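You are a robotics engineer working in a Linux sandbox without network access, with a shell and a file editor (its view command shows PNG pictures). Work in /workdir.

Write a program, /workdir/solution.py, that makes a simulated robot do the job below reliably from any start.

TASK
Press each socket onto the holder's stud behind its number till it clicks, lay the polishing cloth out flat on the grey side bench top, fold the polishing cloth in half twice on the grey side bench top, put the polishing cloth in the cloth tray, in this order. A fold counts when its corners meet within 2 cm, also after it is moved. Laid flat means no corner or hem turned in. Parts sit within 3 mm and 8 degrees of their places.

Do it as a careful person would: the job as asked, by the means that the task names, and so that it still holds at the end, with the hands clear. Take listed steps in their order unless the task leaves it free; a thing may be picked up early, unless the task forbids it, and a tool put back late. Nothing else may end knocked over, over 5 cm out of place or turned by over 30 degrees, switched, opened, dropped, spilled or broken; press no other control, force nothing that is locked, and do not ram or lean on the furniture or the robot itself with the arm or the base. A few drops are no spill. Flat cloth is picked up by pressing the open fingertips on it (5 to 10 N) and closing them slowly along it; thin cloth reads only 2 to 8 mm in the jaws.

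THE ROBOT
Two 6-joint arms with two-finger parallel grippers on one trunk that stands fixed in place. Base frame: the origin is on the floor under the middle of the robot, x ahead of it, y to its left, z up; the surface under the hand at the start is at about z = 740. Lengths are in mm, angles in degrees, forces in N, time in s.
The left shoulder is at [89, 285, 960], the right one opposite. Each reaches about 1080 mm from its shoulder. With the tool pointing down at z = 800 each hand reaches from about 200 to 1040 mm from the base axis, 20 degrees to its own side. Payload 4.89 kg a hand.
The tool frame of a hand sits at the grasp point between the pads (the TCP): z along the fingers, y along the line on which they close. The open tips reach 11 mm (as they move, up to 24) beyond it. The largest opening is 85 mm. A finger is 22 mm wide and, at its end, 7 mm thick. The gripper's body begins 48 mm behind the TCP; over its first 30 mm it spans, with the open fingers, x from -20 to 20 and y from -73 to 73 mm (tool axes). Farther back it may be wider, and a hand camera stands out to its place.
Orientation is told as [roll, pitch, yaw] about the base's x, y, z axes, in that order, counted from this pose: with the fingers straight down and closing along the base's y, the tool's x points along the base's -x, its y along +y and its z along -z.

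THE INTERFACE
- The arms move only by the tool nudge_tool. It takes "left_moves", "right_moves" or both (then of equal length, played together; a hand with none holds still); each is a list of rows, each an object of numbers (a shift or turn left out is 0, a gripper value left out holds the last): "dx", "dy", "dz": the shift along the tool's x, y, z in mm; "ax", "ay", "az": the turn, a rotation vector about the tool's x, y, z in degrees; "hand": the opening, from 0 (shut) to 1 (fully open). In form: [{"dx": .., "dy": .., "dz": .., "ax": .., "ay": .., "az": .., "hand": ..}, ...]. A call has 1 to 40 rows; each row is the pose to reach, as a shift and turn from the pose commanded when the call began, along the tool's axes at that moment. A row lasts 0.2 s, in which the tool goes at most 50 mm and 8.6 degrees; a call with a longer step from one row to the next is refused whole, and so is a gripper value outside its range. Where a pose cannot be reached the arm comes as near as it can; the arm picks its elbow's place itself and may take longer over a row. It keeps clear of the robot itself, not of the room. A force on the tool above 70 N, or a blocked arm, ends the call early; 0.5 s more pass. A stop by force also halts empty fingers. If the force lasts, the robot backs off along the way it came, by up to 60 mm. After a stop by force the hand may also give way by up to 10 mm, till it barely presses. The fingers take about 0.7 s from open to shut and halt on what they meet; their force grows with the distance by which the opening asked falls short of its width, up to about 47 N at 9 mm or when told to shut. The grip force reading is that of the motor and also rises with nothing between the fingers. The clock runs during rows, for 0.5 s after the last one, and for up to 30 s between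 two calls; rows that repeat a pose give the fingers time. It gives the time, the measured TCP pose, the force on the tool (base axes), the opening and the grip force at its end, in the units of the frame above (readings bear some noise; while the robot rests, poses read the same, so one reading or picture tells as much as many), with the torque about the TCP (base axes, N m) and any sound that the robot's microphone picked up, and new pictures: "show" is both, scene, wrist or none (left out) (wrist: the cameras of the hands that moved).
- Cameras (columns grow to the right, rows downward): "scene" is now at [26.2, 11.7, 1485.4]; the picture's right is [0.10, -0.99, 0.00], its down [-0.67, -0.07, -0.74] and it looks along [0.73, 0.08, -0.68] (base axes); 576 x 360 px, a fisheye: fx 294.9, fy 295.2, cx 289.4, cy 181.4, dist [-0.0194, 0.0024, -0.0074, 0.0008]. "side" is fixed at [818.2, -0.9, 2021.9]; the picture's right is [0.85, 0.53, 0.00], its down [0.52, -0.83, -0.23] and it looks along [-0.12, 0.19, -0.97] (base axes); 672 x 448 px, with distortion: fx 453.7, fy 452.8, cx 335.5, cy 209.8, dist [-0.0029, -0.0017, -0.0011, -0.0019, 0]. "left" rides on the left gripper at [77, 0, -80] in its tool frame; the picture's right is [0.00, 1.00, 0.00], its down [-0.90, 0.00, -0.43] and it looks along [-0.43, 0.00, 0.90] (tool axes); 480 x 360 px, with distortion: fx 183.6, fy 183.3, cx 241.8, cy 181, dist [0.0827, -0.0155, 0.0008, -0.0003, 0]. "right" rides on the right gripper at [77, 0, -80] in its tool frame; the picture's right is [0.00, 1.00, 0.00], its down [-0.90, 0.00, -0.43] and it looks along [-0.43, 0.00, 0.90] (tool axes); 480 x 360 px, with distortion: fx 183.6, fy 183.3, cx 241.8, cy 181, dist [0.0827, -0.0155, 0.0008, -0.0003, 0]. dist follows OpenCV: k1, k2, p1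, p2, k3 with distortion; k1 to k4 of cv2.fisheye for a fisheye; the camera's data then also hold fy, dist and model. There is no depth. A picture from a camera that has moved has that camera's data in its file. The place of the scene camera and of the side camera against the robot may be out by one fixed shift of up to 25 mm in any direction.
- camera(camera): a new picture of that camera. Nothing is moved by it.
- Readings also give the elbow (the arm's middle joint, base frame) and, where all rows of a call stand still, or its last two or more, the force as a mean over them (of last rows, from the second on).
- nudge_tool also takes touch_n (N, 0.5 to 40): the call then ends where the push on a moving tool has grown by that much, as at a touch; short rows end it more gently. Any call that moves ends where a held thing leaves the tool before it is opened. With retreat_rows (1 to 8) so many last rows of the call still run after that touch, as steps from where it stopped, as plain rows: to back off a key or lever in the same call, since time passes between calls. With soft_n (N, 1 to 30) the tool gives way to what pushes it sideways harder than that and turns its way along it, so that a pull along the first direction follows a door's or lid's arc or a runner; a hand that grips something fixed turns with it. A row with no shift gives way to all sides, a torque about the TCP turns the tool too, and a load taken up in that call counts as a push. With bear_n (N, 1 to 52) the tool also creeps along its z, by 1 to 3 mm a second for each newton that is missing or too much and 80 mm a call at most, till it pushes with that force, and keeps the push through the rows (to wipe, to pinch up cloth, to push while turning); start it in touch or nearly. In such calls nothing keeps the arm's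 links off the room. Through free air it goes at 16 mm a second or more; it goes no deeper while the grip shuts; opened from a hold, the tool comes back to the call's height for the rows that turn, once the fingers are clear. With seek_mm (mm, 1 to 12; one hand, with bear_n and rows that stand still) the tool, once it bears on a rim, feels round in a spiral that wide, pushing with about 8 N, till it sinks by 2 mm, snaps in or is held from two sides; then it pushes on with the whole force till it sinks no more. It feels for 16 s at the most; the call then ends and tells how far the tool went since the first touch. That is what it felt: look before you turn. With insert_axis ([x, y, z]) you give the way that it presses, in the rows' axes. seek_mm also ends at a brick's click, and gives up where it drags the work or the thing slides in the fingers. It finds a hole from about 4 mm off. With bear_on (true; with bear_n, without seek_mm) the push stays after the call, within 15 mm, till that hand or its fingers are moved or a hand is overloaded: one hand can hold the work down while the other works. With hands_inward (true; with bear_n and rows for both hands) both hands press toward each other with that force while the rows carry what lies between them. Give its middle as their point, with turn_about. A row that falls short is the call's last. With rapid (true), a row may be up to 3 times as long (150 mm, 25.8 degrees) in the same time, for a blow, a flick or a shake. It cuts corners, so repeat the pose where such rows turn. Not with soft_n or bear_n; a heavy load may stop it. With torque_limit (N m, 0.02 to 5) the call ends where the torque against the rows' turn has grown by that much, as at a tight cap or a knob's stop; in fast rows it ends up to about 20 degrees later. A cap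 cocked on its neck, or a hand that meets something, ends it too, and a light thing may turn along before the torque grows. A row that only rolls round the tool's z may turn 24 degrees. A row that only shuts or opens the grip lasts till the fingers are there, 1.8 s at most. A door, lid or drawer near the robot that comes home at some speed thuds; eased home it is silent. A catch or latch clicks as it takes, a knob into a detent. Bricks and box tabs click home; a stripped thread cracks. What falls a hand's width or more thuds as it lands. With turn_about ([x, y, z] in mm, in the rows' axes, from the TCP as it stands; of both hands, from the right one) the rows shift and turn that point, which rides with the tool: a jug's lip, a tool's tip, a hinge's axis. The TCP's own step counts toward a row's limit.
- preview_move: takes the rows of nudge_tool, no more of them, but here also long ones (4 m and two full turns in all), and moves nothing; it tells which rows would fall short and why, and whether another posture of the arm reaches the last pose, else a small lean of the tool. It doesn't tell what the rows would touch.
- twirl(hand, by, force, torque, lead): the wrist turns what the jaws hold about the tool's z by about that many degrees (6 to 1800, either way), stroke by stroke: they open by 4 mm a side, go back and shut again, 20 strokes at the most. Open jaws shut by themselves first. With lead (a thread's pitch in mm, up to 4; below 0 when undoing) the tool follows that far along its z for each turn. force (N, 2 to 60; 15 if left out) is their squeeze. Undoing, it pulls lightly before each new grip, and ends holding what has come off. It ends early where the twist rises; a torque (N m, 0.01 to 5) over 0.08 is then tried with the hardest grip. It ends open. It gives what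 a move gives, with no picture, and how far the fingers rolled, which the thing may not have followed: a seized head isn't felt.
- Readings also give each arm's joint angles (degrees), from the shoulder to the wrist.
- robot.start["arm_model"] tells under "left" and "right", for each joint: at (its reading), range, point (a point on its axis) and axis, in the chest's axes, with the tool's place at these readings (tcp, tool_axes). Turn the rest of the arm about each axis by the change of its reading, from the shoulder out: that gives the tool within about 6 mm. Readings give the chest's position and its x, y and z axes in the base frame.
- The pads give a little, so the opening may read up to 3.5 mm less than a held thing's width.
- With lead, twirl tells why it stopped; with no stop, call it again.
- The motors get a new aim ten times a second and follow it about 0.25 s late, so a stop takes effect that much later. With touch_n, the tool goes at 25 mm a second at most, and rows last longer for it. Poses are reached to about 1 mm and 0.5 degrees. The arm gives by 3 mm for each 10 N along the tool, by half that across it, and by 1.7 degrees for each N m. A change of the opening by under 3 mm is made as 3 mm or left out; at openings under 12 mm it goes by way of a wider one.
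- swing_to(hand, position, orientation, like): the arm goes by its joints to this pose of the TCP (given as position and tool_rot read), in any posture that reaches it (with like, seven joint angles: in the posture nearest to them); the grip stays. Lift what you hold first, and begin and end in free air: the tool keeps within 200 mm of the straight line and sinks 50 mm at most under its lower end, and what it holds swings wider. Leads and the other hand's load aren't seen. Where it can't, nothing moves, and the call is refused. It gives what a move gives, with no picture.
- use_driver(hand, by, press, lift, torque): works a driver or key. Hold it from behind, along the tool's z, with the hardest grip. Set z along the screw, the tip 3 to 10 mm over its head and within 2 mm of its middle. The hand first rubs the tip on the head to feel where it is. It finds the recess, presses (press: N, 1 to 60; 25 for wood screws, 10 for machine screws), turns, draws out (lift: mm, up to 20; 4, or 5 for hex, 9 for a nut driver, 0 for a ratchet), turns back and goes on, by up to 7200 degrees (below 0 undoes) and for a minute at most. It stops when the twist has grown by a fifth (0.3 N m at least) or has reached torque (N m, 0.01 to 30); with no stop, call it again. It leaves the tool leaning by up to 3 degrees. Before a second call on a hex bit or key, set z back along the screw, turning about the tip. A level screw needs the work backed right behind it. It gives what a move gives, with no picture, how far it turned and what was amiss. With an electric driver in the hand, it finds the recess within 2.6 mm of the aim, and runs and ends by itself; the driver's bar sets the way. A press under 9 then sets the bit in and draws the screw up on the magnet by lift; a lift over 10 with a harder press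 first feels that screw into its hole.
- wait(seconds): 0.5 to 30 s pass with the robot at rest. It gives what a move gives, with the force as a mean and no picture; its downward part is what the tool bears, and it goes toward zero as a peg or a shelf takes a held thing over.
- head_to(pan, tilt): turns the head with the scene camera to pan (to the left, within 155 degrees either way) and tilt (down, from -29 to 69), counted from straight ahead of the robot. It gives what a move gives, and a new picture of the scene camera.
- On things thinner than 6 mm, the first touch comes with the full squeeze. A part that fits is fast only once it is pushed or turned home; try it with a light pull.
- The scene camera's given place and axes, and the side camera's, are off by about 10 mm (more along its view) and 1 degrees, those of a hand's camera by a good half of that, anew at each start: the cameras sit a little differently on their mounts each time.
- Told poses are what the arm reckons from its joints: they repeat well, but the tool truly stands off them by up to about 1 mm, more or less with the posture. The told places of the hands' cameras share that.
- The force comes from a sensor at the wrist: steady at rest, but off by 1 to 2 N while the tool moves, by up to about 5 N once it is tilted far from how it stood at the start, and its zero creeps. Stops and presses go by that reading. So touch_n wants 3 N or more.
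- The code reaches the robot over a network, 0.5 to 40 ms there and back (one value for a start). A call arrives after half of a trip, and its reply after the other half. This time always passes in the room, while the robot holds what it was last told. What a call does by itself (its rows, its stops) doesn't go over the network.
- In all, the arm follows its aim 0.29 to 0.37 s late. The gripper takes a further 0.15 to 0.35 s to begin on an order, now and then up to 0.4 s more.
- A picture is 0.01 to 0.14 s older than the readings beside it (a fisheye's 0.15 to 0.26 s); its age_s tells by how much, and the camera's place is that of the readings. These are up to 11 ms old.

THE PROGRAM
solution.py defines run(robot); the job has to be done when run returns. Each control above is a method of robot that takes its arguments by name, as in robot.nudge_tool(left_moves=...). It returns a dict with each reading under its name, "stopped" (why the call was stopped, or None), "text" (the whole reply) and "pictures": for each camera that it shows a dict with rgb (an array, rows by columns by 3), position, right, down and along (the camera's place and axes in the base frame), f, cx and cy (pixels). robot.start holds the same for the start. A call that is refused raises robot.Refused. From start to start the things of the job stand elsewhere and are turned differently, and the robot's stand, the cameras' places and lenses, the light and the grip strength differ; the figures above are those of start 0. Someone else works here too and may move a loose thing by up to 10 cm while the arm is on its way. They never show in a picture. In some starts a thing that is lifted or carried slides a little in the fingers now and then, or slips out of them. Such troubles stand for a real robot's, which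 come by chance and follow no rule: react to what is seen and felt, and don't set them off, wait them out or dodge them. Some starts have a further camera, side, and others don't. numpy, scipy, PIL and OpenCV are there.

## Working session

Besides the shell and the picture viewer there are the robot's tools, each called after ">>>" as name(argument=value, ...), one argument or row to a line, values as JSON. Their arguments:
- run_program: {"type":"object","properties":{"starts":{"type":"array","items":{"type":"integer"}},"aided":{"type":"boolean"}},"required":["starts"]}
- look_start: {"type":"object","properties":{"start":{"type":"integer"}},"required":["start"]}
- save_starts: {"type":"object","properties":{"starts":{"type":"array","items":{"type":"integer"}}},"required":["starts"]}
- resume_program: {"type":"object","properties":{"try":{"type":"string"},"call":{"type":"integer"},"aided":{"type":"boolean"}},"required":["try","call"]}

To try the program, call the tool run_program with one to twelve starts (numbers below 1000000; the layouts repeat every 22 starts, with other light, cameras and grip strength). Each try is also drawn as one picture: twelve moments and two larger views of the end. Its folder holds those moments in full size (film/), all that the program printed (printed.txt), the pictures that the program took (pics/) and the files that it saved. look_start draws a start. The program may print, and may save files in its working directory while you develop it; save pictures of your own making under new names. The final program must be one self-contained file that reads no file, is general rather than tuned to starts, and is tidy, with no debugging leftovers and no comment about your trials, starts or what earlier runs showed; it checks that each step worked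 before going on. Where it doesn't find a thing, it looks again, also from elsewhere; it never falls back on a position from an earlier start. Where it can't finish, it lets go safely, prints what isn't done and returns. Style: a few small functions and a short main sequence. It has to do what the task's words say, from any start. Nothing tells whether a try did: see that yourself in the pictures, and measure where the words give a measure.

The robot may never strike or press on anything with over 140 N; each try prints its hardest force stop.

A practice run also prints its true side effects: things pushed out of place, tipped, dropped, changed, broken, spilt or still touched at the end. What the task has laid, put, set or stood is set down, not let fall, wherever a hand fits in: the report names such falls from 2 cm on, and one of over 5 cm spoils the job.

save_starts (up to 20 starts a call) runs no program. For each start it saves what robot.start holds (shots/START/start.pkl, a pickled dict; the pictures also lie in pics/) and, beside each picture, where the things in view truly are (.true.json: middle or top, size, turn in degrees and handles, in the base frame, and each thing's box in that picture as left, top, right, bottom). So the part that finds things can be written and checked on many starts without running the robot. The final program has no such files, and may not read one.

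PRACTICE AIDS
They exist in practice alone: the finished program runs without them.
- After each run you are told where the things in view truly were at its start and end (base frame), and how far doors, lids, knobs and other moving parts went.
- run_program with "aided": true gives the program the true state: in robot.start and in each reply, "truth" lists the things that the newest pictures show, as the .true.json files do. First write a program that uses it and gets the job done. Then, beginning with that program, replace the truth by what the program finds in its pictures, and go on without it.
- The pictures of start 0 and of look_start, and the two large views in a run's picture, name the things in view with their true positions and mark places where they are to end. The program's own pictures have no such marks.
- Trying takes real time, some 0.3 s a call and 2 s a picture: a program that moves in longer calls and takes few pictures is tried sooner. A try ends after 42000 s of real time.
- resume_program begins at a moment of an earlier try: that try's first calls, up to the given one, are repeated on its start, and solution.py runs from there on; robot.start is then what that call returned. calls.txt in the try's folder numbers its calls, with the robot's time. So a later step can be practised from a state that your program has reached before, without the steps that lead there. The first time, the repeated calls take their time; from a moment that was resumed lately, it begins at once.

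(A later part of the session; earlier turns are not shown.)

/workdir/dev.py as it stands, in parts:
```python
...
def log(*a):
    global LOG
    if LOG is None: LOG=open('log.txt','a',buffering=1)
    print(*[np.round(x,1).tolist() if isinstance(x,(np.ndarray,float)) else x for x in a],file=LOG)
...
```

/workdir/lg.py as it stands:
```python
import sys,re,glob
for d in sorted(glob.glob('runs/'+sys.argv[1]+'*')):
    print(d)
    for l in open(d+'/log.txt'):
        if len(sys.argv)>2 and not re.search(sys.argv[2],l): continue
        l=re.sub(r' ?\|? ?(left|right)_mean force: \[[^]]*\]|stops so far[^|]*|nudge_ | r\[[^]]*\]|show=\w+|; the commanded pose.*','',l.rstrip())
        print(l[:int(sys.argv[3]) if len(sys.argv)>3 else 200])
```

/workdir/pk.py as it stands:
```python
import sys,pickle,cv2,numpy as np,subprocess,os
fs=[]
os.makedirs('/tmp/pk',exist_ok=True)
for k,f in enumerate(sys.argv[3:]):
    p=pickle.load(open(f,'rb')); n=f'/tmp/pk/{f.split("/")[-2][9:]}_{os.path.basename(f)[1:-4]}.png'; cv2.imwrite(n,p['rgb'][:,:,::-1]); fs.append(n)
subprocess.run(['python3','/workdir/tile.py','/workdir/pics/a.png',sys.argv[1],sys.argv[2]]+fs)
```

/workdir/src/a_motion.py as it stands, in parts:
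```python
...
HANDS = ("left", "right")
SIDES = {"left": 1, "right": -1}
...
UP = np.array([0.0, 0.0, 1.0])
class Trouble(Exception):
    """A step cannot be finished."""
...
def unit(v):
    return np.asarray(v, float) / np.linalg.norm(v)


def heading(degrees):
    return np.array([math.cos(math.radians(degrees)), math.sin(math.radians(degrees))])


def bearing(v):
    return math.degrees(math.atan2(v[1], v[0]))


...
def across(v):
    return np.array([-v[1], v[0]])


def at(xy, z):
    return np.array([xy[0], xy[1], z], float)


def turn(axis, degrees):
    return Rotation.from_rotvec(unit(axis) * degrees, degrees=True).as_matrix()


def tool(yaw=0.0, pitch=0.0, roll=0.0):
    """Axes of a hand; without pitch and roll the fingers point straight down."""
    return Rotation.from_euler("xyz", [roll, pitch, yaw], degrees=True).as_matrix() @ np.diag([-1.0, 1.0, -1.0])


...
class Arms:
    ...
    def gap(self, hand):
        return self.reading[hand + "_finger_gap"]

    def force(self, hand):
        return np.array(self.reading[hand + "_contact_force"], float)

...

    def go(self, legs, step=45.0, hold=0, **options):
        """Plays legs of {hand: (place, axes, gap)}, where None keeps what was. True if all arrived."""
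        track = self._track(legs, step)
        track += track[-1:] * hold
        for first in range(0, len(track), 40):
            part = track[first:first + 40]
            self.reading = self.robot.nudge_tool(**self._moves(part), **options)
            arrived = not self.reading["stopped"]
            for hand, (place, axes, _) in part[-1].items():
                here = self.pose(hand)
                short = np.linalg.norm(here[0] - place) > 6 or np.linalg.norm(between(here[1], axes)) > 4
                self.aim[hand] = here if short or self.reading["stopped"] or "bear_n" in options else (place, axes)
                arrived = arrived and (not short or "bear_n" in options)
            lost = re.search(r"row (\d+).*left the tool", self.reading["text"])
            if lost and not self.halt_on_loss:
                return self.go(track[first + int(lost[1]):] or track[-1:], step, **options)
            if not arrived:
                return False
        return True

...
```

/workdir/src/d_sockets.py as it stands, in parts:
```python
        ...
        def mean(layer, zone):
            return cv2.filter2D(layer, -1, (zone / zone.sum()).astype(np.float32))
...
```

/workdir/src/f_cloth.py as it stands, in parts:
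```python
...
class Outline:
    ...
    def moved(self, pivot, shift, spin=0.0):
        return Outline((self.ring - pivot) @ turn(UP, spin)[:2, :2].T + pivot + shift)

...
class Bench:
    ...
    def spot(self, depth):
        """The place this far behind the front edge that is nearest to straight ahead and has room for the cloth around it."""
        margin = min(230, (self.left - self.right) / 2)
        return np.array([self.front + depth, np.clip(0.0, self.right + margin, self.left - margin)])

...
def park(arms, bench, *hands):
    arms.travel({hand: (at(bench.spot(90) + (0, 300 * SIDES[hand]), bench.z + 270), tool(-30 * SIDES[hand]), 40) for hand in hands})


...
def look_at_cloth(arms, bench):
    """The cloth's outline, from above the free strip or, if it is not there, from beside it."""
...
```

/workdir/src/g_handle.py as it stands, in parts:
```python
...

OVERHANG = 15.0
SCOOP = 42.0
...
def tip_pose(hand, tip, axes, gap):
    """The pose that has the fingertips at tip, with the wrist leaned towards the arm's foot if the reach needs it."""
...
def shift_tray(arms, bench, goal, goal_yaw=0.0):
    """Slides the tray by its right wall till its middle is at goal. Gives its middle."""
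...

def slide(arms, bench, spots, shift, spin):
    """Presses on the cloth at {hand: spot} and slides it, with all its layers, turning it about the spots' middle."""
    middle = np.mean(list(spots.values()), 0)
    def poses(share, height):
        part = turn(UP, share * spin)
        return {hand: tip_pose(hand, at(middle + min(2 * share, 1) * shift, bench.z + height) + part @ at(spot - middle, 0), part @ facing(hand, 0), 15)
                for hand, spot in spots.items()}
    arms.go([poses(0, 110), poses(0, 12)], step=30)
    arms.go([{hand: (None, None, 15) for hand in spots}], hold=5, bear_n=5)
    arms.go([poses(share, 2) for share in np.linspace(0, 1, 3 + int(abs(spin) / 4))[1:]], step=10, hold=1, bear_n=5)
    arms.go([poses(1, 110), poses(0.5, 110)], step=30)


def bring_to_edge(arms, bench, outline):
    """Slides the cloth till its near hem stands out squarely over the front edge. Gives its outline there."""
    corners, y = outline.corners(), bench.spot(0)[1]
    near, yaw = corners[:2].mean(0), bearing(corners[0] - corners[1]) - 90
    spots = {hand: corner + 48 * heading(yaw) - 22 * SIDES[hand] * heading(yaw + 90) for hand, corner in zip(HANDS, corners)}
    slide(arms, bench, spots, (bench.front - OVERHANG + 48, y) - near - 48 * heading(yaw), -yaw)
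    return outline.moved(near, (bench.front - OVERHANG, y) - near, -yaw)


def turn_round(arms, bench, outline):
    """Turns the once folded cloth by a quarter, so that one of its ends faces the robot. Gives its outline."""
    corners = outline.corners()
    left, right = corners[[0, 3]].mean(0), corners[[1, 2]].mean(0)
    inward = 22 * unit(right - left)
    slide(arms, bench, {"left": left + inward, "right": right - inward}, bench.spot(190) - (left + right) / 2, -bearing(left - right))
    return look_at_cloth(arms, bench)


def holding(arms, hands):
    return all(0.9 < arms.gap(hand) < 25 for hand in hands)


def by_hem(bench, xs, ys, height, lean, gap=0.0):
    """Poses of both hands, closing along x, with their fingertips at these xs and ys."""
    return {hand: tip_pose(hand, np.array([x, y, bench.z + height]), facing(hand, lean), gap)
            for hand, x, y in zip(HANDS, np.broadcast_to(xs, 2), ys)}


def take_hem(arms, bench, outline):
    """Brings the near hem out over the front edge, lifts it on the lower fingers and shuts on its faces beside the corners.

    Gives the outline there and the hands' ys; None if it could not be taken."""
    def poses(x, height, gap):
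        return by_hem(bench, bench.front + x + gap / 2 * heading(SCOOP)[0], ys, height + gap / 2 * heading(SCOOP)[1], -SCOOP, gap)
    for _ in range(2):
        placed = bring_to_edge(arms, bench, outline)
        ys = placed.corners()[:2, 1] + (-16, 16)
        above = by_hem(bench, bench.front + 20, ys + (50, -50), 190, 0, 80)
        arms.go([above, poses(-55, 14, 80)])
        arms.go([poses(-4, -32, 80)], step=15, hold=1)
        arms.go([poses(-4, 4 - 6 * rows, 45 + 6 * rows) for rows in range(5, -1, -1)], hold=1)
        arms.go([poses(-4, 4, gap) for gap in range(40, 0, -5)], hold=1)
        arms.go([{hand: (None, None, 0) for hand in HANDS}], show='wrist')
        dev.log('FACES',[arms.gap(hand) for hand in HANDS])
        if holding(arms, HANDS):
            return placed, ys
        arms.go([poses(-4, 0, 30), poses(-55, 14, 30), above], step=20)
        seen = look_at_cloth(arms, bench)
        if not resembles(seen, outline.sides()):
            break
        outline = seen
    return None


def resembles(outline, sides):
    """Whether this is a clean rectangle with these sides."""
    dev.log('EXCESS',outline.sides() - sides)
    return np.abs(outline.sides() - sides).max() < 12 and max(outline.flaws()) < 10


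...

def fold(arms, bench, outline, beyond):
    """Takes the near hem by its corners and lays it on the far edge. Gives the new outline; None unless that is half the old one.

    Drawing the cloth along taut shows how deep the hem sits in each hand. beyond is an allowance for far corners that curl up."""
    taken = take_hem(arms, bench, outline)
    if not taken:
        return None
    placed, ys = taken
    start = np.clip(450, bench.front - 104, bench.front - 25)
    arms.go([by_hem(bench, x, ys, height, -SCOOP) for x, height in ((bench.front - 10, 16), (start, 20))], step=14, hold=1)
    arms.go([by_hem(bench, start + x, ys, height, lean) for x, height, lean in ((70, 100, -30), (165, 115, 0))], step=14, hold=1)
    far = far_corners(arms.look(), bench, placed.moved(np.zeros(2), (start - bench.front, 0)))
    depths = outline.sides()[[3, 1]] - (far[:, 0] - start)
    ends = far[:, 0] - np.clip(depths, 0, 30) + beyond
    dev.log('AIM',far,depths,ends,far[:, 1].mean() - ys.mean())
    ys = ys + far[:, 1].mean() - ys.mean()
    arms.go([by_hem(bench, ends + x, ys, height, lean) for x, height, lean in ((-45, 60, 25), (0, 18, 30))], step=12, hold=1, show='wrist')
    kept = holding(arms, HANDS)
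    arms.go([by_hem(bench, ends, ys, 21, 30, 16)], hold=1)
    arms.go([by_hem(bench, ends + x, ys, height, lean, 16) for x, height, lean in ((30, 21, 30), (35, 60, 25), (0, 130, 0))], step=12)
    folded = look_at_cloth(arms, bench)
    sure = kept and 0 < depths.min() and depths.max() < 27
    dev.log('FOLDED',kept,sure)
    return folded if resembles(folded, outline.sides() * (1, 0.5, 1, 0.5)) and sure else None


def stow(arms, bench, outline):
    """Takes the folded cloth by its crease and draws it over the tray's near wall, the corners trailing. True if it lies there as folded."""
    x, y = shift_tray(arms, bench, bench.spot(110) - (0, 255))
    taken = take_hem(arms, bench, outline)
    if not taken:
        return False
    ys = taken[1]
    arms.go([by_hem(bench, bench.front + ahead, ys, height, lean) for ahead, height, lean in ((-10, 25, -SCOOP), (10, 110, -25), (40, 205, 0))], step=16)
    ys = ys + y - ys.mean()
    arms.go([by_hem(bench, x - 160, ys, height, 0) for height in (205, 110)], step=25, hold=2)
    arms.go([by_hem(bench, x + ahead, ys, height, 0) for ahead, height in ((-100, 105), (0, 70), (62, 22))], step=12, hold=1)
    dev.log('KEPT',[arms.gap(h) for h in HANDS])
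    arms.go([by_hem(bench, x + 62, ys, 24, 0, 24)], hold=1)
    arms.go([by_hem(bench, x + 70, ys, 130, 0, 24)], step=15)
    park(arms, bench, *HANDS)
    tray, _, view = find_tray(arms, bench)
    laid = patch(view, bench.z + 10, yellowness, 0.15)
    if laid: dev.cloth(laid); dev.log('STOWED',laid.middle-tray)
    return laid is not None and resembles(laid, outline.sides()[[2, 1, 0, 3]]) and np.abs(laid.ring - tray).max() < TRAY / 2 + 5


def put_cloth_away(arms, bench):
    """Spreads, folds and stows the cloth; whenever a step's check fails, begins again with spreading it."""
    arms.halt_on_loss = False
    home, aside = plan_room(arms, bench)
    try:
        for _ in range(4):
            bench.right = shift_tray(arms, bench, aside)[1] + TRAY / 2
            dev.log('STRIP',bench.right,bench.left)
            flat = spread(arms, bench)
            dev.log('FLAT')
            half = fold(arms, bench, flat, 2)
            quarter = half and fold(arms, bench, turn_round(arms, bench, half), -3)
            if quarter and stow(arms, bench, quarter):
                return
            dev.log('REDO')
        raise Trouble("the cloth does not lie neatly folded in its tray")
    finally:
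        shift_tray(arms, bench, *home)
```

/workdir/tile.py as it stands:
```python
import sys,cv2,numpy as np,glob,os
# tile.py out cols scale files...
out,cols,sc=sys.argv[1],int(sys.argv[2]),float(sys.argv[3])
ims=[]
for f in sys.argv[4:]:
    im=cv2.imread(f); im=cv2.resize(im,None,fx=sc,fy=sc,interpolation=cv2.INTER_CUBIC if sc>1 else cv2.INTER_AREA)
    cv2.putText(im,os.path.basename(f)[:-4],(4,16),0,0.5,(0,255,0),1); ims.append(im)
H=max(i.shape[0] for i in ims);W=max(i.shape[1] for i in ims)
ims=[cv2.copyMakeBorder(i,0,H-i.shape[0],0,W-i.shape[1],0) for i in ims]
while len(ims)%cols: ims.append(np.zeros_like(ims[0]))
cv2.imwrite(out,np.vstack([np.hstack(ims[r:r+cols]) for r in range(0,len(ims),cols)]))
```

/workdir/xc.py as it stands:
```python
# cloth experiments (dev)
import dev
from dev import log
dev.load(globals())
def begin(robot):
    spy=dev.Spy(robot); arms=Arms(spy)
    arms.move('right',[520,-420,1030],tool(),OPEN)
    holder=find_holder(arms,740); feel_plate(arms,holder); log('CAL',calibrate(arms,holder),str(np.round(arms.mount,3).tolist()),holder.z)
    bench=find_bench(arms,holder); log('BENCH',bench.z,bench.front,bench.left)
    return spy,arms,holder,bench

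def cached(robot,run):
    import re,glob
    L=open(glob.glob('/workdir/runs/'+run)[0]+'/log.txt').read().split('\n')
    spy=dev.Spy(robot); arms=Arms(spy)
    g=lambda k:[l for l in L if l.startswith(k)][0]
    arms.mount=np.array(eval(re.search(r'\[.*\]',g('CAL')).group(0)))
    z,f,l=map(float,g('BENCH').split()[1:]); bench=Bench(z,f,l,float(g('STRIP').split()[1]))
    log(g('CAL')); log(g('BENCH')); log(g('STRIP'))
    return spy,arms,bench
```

```bash
cd /workdir && python - <<'E'
import re
p='src/g_handle.py'; s=open(p).read()
a=s.index('def slide('); b=s.index('def holding(')
s=s[:a]+'''def slide(arms, bench, spots, shift, spin):
    """Presses on the cloth at {hand: spot} and slides it, with all its layers, turning it about the spots' middle."""
    middle, yaw = np.mean(list(spots.values()), 0), bearing(spots["left"] - spots["right"]) - 90
    def poses(share, height):
        part = turn(UP, share * spin)
        return {hand: tip_pose(hand, at(middle + min(2 * share, 1) * shift, bench.z + height) + part @ at(spot - middle, 0),
                               part @ tool(yaw - 90 * SIDES[hand]), 15) for hand, spot in spots.items()}
    arms.must([poses(0, 110), poses(0, 10)], step=30)
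    for _ in range(5):
        arms.go([{hand: (None, None, 15) for hand in spots}], hold=5, bear_n=5)
        if min(arms.force(hand)[2] for hand in spots) > 3.5:
            break
    arms.go([poses(share, 3) for share in np.linspace(0, 1, 3 + int(abs(spin) / 4))[1:]], step=10, hold=1, bear_n=5)
    arms.go([poses(1, 110), poses(0.5, 110)], step=30)


def bring_to_edge(arms, bench, outline, overhang):
    """Slides the cloth till its near hem stands out squarely over the front edge. Gives its outline there."""
    corners, y = outline.corners(), bench.spot(0)[1]
    near, yaw = corners[:2].mean(0), bearing(corners[0] - corners[1]) - 90
    spots = {hand: corner + 48 * heading(yaw) - 22 * SIDES[hand] * heading(yaw + 90) for hand, corner in zip(HANDS, corners)}
    slide(arms, bench, spots, (bench.front - overhang + 48, y) - near - 48 * heading(yaw), -yaw)
    return outline.moved(near, (bench.front - overhang, y) - near, -yaw)


def turn_round(arms, bench, outline, skew):
    """Turns the cloth clockwise by a quarter. The hands press on its left and right side, skew before and behind their middles."""
    corners = outline.corners()
    left, right = corners[[0, 3]].mean(0), corners[[1, 2]].mean(0)
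    inward = 22 * unit(right - left) - skew * across(unit(right - left))
    slide(arms, bench, {"left": left + inward, "right": right - inward}, bench.spot(190) - (left + right) / 2, -bearing(left - right))
    return look_at_cloth(arms, bench)


'''+s[b:]
s=s.replace('''def holding(arms, hands):
    return all(0.9 < arms.gap(hand) < 25 for hand in hands)''','''def holding(arms, hands, layers=1):
    return all(0.3 + 0.75 * layers < arms.gap(hand) < 25 for hand in hands)''')
s=s.replace('def take_hem(arms, bench, outline):','def take_hem(arms, bench, outline, layers):')
s=s.replace('''    for _ in range(2):
        placed = bring_to_edge(arms, bench, outline)''','''    for more in (0, 3, 6):
        placed = bring_to_edge(arms, bench, outline, OVERHANG[layers] + more)''')
s=s.replace('OVERHANG = 15.0','OVERHANG = {1: 15.0, 2: 15.0, 4: 19.0}')
s=s.replace('''        if holding(arms, HANDS):
            return placed, ys''','''        if holding(arms, HANDS, layers):
            return placed, ys''')
s=s.replace('''def fold(arms, bench, outline, beyond):''','''def lay_hem(arms, bench, ends, ys, floor, layers):
    """Brings the held hem down at these xs and draws the open fingers out from under it. True if it was held till then."""
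    arms.must([by_hem(bench, ends + x, ys, floor + height, lean) for x, height, lean in ((-45, 60, 25), (0, 18, 30))], step=12, hold=1, show='wrist')
    kept = holding(arms, HANDS, layers)
    dev.log('KEPT',[arms.gap(h) for h in HANDS])
    arms.go([by_hem(bench, ends, ys, floor + 21, 30, 16)], hold=1)
    arms.go([by_hem(bench, ends + x, ys, floor + height, lean, 16) for x, height, lean in ((30, 21, 30), (35, 60, 25), (0, 130, 0))], step=12)
    return kept


def fold(arms, bench, outline, layers, beyond):''')
s=s.replace('''    taken = take_hem(arms, bench, outline)
    if not taken:
        return None''','''    taken = take_hem(arms, bench, outline, layers)
    if not taken:
        return None''')
a=s.index("    arms.go([by_hem(bench, ends + x, ys, height, lean) for x, height, lean in ((-45, 60, 25)"); b=s.index('    folded = look_at_cloth')
s=s[:a]+'    kept = lay_hem(arms, bench, ends, ys, 0, layers)\n'+s[b:]
a=s.index('def stow('); b=s.index('    park(arms, bench, *HANDS)\n    tray, _')
s=s[:a]+'''def stow(arms, bench, outline):
    """Turns the folded cloth round, takes it by its corners and draws it over the tray's near wall. True if it lies there as folded."""
    sides = outline.sides()
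    for _ in range(2):
        outline = turn_round(arms, bench, outline, 58)
    if not resembles(outline, sides[[2, 3, 0, 1]]):
        return False
    x, y = shift_tray(arms, bench, bench.spot(175) - (0, 255))
    taken = take_hem(arms, bench, outline, 4)
    if not taken:
        return False
    ys = taken[1]
    arms.must([by_hem(bench, bench.front + ahead, ys, height, lean) for ahead, height, lean in ((-10, 25, -SCOOP), (10, 110, -25), (40, 215, 0))], step=16)
    ys = ys + y - ys.mean()
    arms.must([by_hem(bench, x + ahead, ys, height, 0) for ahead, height in ((-155, 215), (-155, 165))], step=25, hold=2)
    arms.must([by_hem(bench, x + ahead, ys, height, lean) for ahead, height, lean in ((-110, 145, 0), (-50, 110, 15))], step=12)
    lay_hem(arms, bench, x + 52, ys, 4, 4)
'''+s[b:]
s=s.replace("resembles(laid, outline.sides()[[2, 1, 0, 3]])","resembles(laid, outline.sides()[[2, 1, 0, 3]])")
s=s.replace("half = fold(arms, bench, flat, 2)","half = fold(arms, bench, flat, 1, 2)").replace("turn_round(arms, bench, half), -3)","turn_round(arms, bench, half, 0), 2, -3)")
open(p,'w').write(s)

p='src/a_motion.py'; s=open(p).read()
s=s.replace('''    def go(self, legs,''','''    def must(self, legs, **options):
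        """Like go, for moves without which the next ones would do harm."""
        if not self.go(legs, **options):
            raise Trouble("an arm did not get where it had to")

    def go(self, legs,''')
open(p,'w').write(s)
E
cat > solution.py <<'E'
import sys; sys.path.insert(0,'/workdir')
from xc import *
def run(robot):
    spy,arms,bench=cached(robot,'039_start14'); arms.halt_on_loss=False
    o=look_at_cloth(arms,bench)
    log('RESULT',stow(arms,bench,o))
E
sed -n 130,140p runs/042_start14/calls.txt | cut -c1-150
```

```text
130 285.8 s nudge_tool
131 285.8 s camera
132 290.1 s nudge_tool
133 291.9 s nudge_tool
134 295.4 s nudge_tool
135 297.7 s nudge_tool
136 301.0 s nudge_tool
137 301.0 s camera
```

>>> resume_program(
  try="042_start14",
  call=137,
  aided=true,
)

```text
start 14: the program ran to its end; ended at 412 s after 46 calls; force stops 0; side effects: none; picture: runs/048_start14/film.png
truly, at the start (base frame, mm): ten millimetre socket middle [570.0, 449.0, 763.0], turned -90.0 degrees; eleven millimetre socket middle [630.0, 425.0, 763.0], turned -53.0 degrees; twelve millimetre socket middle [570.0, 304.0, 763.0], turned -16.0 degrees; thirteen millimetre socket middle [630.0, 328.0, 763.0], turned 21.0 degrees; fourteen millimetre socket middle [630.0, 522.0, 763.0], turned 58.0 degrees; fifteen millimetre socket middle [570.0, 352.0, 763.0], turned 95.0 degrees; seventeen millimetre socket middle [630.0, 376.0, 763.0], turned 132.0 degrees; nineteen millimetre socket middle [570.0, 401.0, 763.0], turned 169.0 degrees; twenty-one millimetre socket middle [630.0, 473.0, 763.0], turned -154.0 degrees; twenty-two millimetre socket middle [570.0, 498.0, 763.0], turned -117.0 degrees; twenty-four millimetre socket middle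 [630.0, 279.0, 763.0], turned -80.0 degrees; polishing cloth middle [700.0, 8.0, 760.0], its own corners [[709.0, 138.0, 741.0], [690.0, 18.0, 741.0], [642.0, -115.0, 741.0], [689.0, -96.0, 752.0]], 20% lying open; grey side bench top top [813.0, 95.0, 740.0], turned -90.0 degrees; cloth tray inside top [652.0, -291.0, 744.0], turned -91.0 degrees; draining pan middle [600.0, 400.0, 746.0], turned -90.0 degrees; socket holder middle [770.0, 375.0, 751.0], turned -90.0 degrees
truly, at the end (base frame, mm): ten millimetre socket middle [570.0, 449.0, 763.0], turned -90.0 degrees; eleven millimetre socket middle [630.0, 425.0, 763.0], turned -53.0 degrees; twelve millimetre socket middle [570.0, 304.0, 763.0], turned -16.0 degrees; thirteen millimetre socket middle [630.0, 328.0, 763.0], turned 21.0 degrees; fourteen millimetre socket middle [630.0, 522.0, 763.0], turned 58.0 degrees; fifteen millimetre socket middle [570.0, 352.0, 763.0], turned 95.0 degrees; seventeen millimetre socket middle [630.0, 376.0, 763.0], turned 132.0 degrees; nineteen millimetre socket middle [570.0, 401.0, 763.0], turned 169.0 degrees; twenty-one millimetre socket middle [630.0, 473.0, 763.0], turned -154.0 degrees; twenty-two millimetre socket middle [570.0, 498.0, 763.0], turned -117.0 degrees; twenty-four millimetre socket middle [630.0, 279.0, 763.0], turned -80.0 degrees; polishing cloth middle [654.0, -241.0, 747.0], its own corners [[731.0, -164.0, 751.0], [741.0, -165.0, 750.0], [742.0, -164.0, 745.0], [728.0, -164.0, 753.0]], 26% lying open; grey side bench top top [813.0, 95.0, 740.0], turned -90.0 degrees; cloth tray inside top [660.0, -244.0, 744.0], turned -90.0 degrees; draining pan middle [600.0, 400.0, 746.0], turned -90.0 degrees; cloth tray middle [660.0, -244.0, 757.0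], turned -90.0 degrees
```

```bash
cd /workdir && python lg.py 048 'CLOTH|OUTL|CORN|FACES|KEPT|EXC|STOW|RESULT|leant|reach|slide' 190; python pk.py 4 0.75 $(ls runs/048_start14/p*.pkl)
```

```text
runs/048_start14
    CLOTH [[769, -80, 742], [779, -78, 743], [779, -78, 750], [766, -79, 741]] 0.26 756.0
OUTLINE 3 area 0.253 [[613.7, 90.5], [611.5, -78.2], [781.0, -81.3], [781.3, 86.9]] sides [168.7, 169.5, 168.2, 167.6] flaws [2.7, 3.0]
CORNERS [10, 7, 16, 3, 13, 13]
#5 slide t=309.3 (5s) L[639.2,66.9,768.7] F[-0.2,0.3,4.0] g14.8/0 R[754.9,-59.0,768.9] F[-0.7,-0.9,5.5] g15.2/0 bear_n=5
#6 slide t=315.0 (27s) L[732.9,68.2,767.6] F[-1.5,1.5,4.8] g14.8/0 R[607.9,-48.6,768.7] F[1.6,-1.2,5.0] g15.2/0 bear_n=5
#7 slide t=317.7 (4s) L[672.5,95.4,871.8] F[0.2,0.3,0.1] g14.8/0 R[666.2,-75.7,872.1] F[0.0,-0.3,-0.2] g15.2/0
    CLOTH [[588, -64, 742], [590, -72, 743], [590, -72, 752], [588, -61, 741]] 0.27 756.0
OUTLINE 10 area 0.255 [[587.6, 97.8], [586.3, -74.7], [756.7, -70.3], [753.2, 98.3]] sides [172.5, 170.5, 168.7, 165.6] flaws [4.3, 4.0]
CORNERS [8, 9, 16, 3, 13, 11]
#12 slide t=329.6 (7s) L[612.4,76.0,771.1] F[-0.2,1.5,4.1] g15.6/0 R[728.5,-49.8,768.8] F[-0.8,-0.6,4.8] g15.6/0 bear_n=5
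#13 slide t=335.3 (29s) L[732.8,68.1,770.6] F[-1.1,1.5,4.7] g15.2/0 R[607.7,-49.1,768.8] F[1.1,-1.4,4.0] g15.2/0 bear_n=5
#14 slide t=338.0 (5s) L[672.7,95.0,871.9] F[-0.1,0.6,0.3] g15.6/0 R[665.7,-76.4,872.0] F[0.1,0.3,-0.3] g15.2/0
    CLOTH [[590, 90, 742], [582, 88, 744], [586, 90, 751], [593, 90, 741]] 0.27 754.0
OUTLINE 17 area 0.259 [[581.7, 90.5], [589.7, -77.8], [761.7, -72.5], [755.9, 94.6]] sides [168.5, 172.1, 167.2, 174.3] flaws [2.0, 3.2]
CORNERS [8, 8, 12, 3, 10, 12]
EXCESS [0.3, 4.5, -1.5, 4.7]
#30 slide t=367.1 (6s) L[631.0,70.3,769.2] F[-0.6,0.6,4.3] g14.8/0 R[635.6,-53.6,767.6] F[-1.2,-0.5,5.7] g14.8/0 bear_n=5
#31 slide t=370.8 (15s) L[509.4,71.7,769.2] F[1.5,0.3,5.0] g14.8/0 R[510.1,-52.9,767.6] F[2.2,0.0,5.7] g14.8/0 bear_n=5
#32 slide t=372.5 (3s) L[507.3,72.0,872.1] F[-0.2,0.3,-0.3] g14.8/0 R[509.2,-52.9,872.0] F[0.3,-0.2,-0.6] g14.8/0
    CLOTH [[467, 93, 754], [462, 91, 761], [464, 92, 763], [469, 92, 750]] 0.26 764.0
FACES [6.5, 4.0]
    CLOTH [[711, -160, 772], [714, -161, 779], [714, -159, 777], [709, -161, 768]] 0.23 784.0
KEPT [4.4, 3.6]
    CLOTH [[731, -164, 751], [741, -165, 750], [742, -164, 745], [728, -164, 753]] 0.26 761.0
OUTLINE 46 area 0.244 [[571.0, -158.0], [563.6, -326.0], [727.7, -329.9], [736.9, -166.8]] sides [168.1, 164.2, 163.4, 166.2] flaws [1.9, 1.6]
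CORNERS [10, 5, 16, 4, 13, 13]
STOWED [-6.4, 0.5]
EXCESS [0.9, -7.9, -5.1, -8.1]
RESULT True
```

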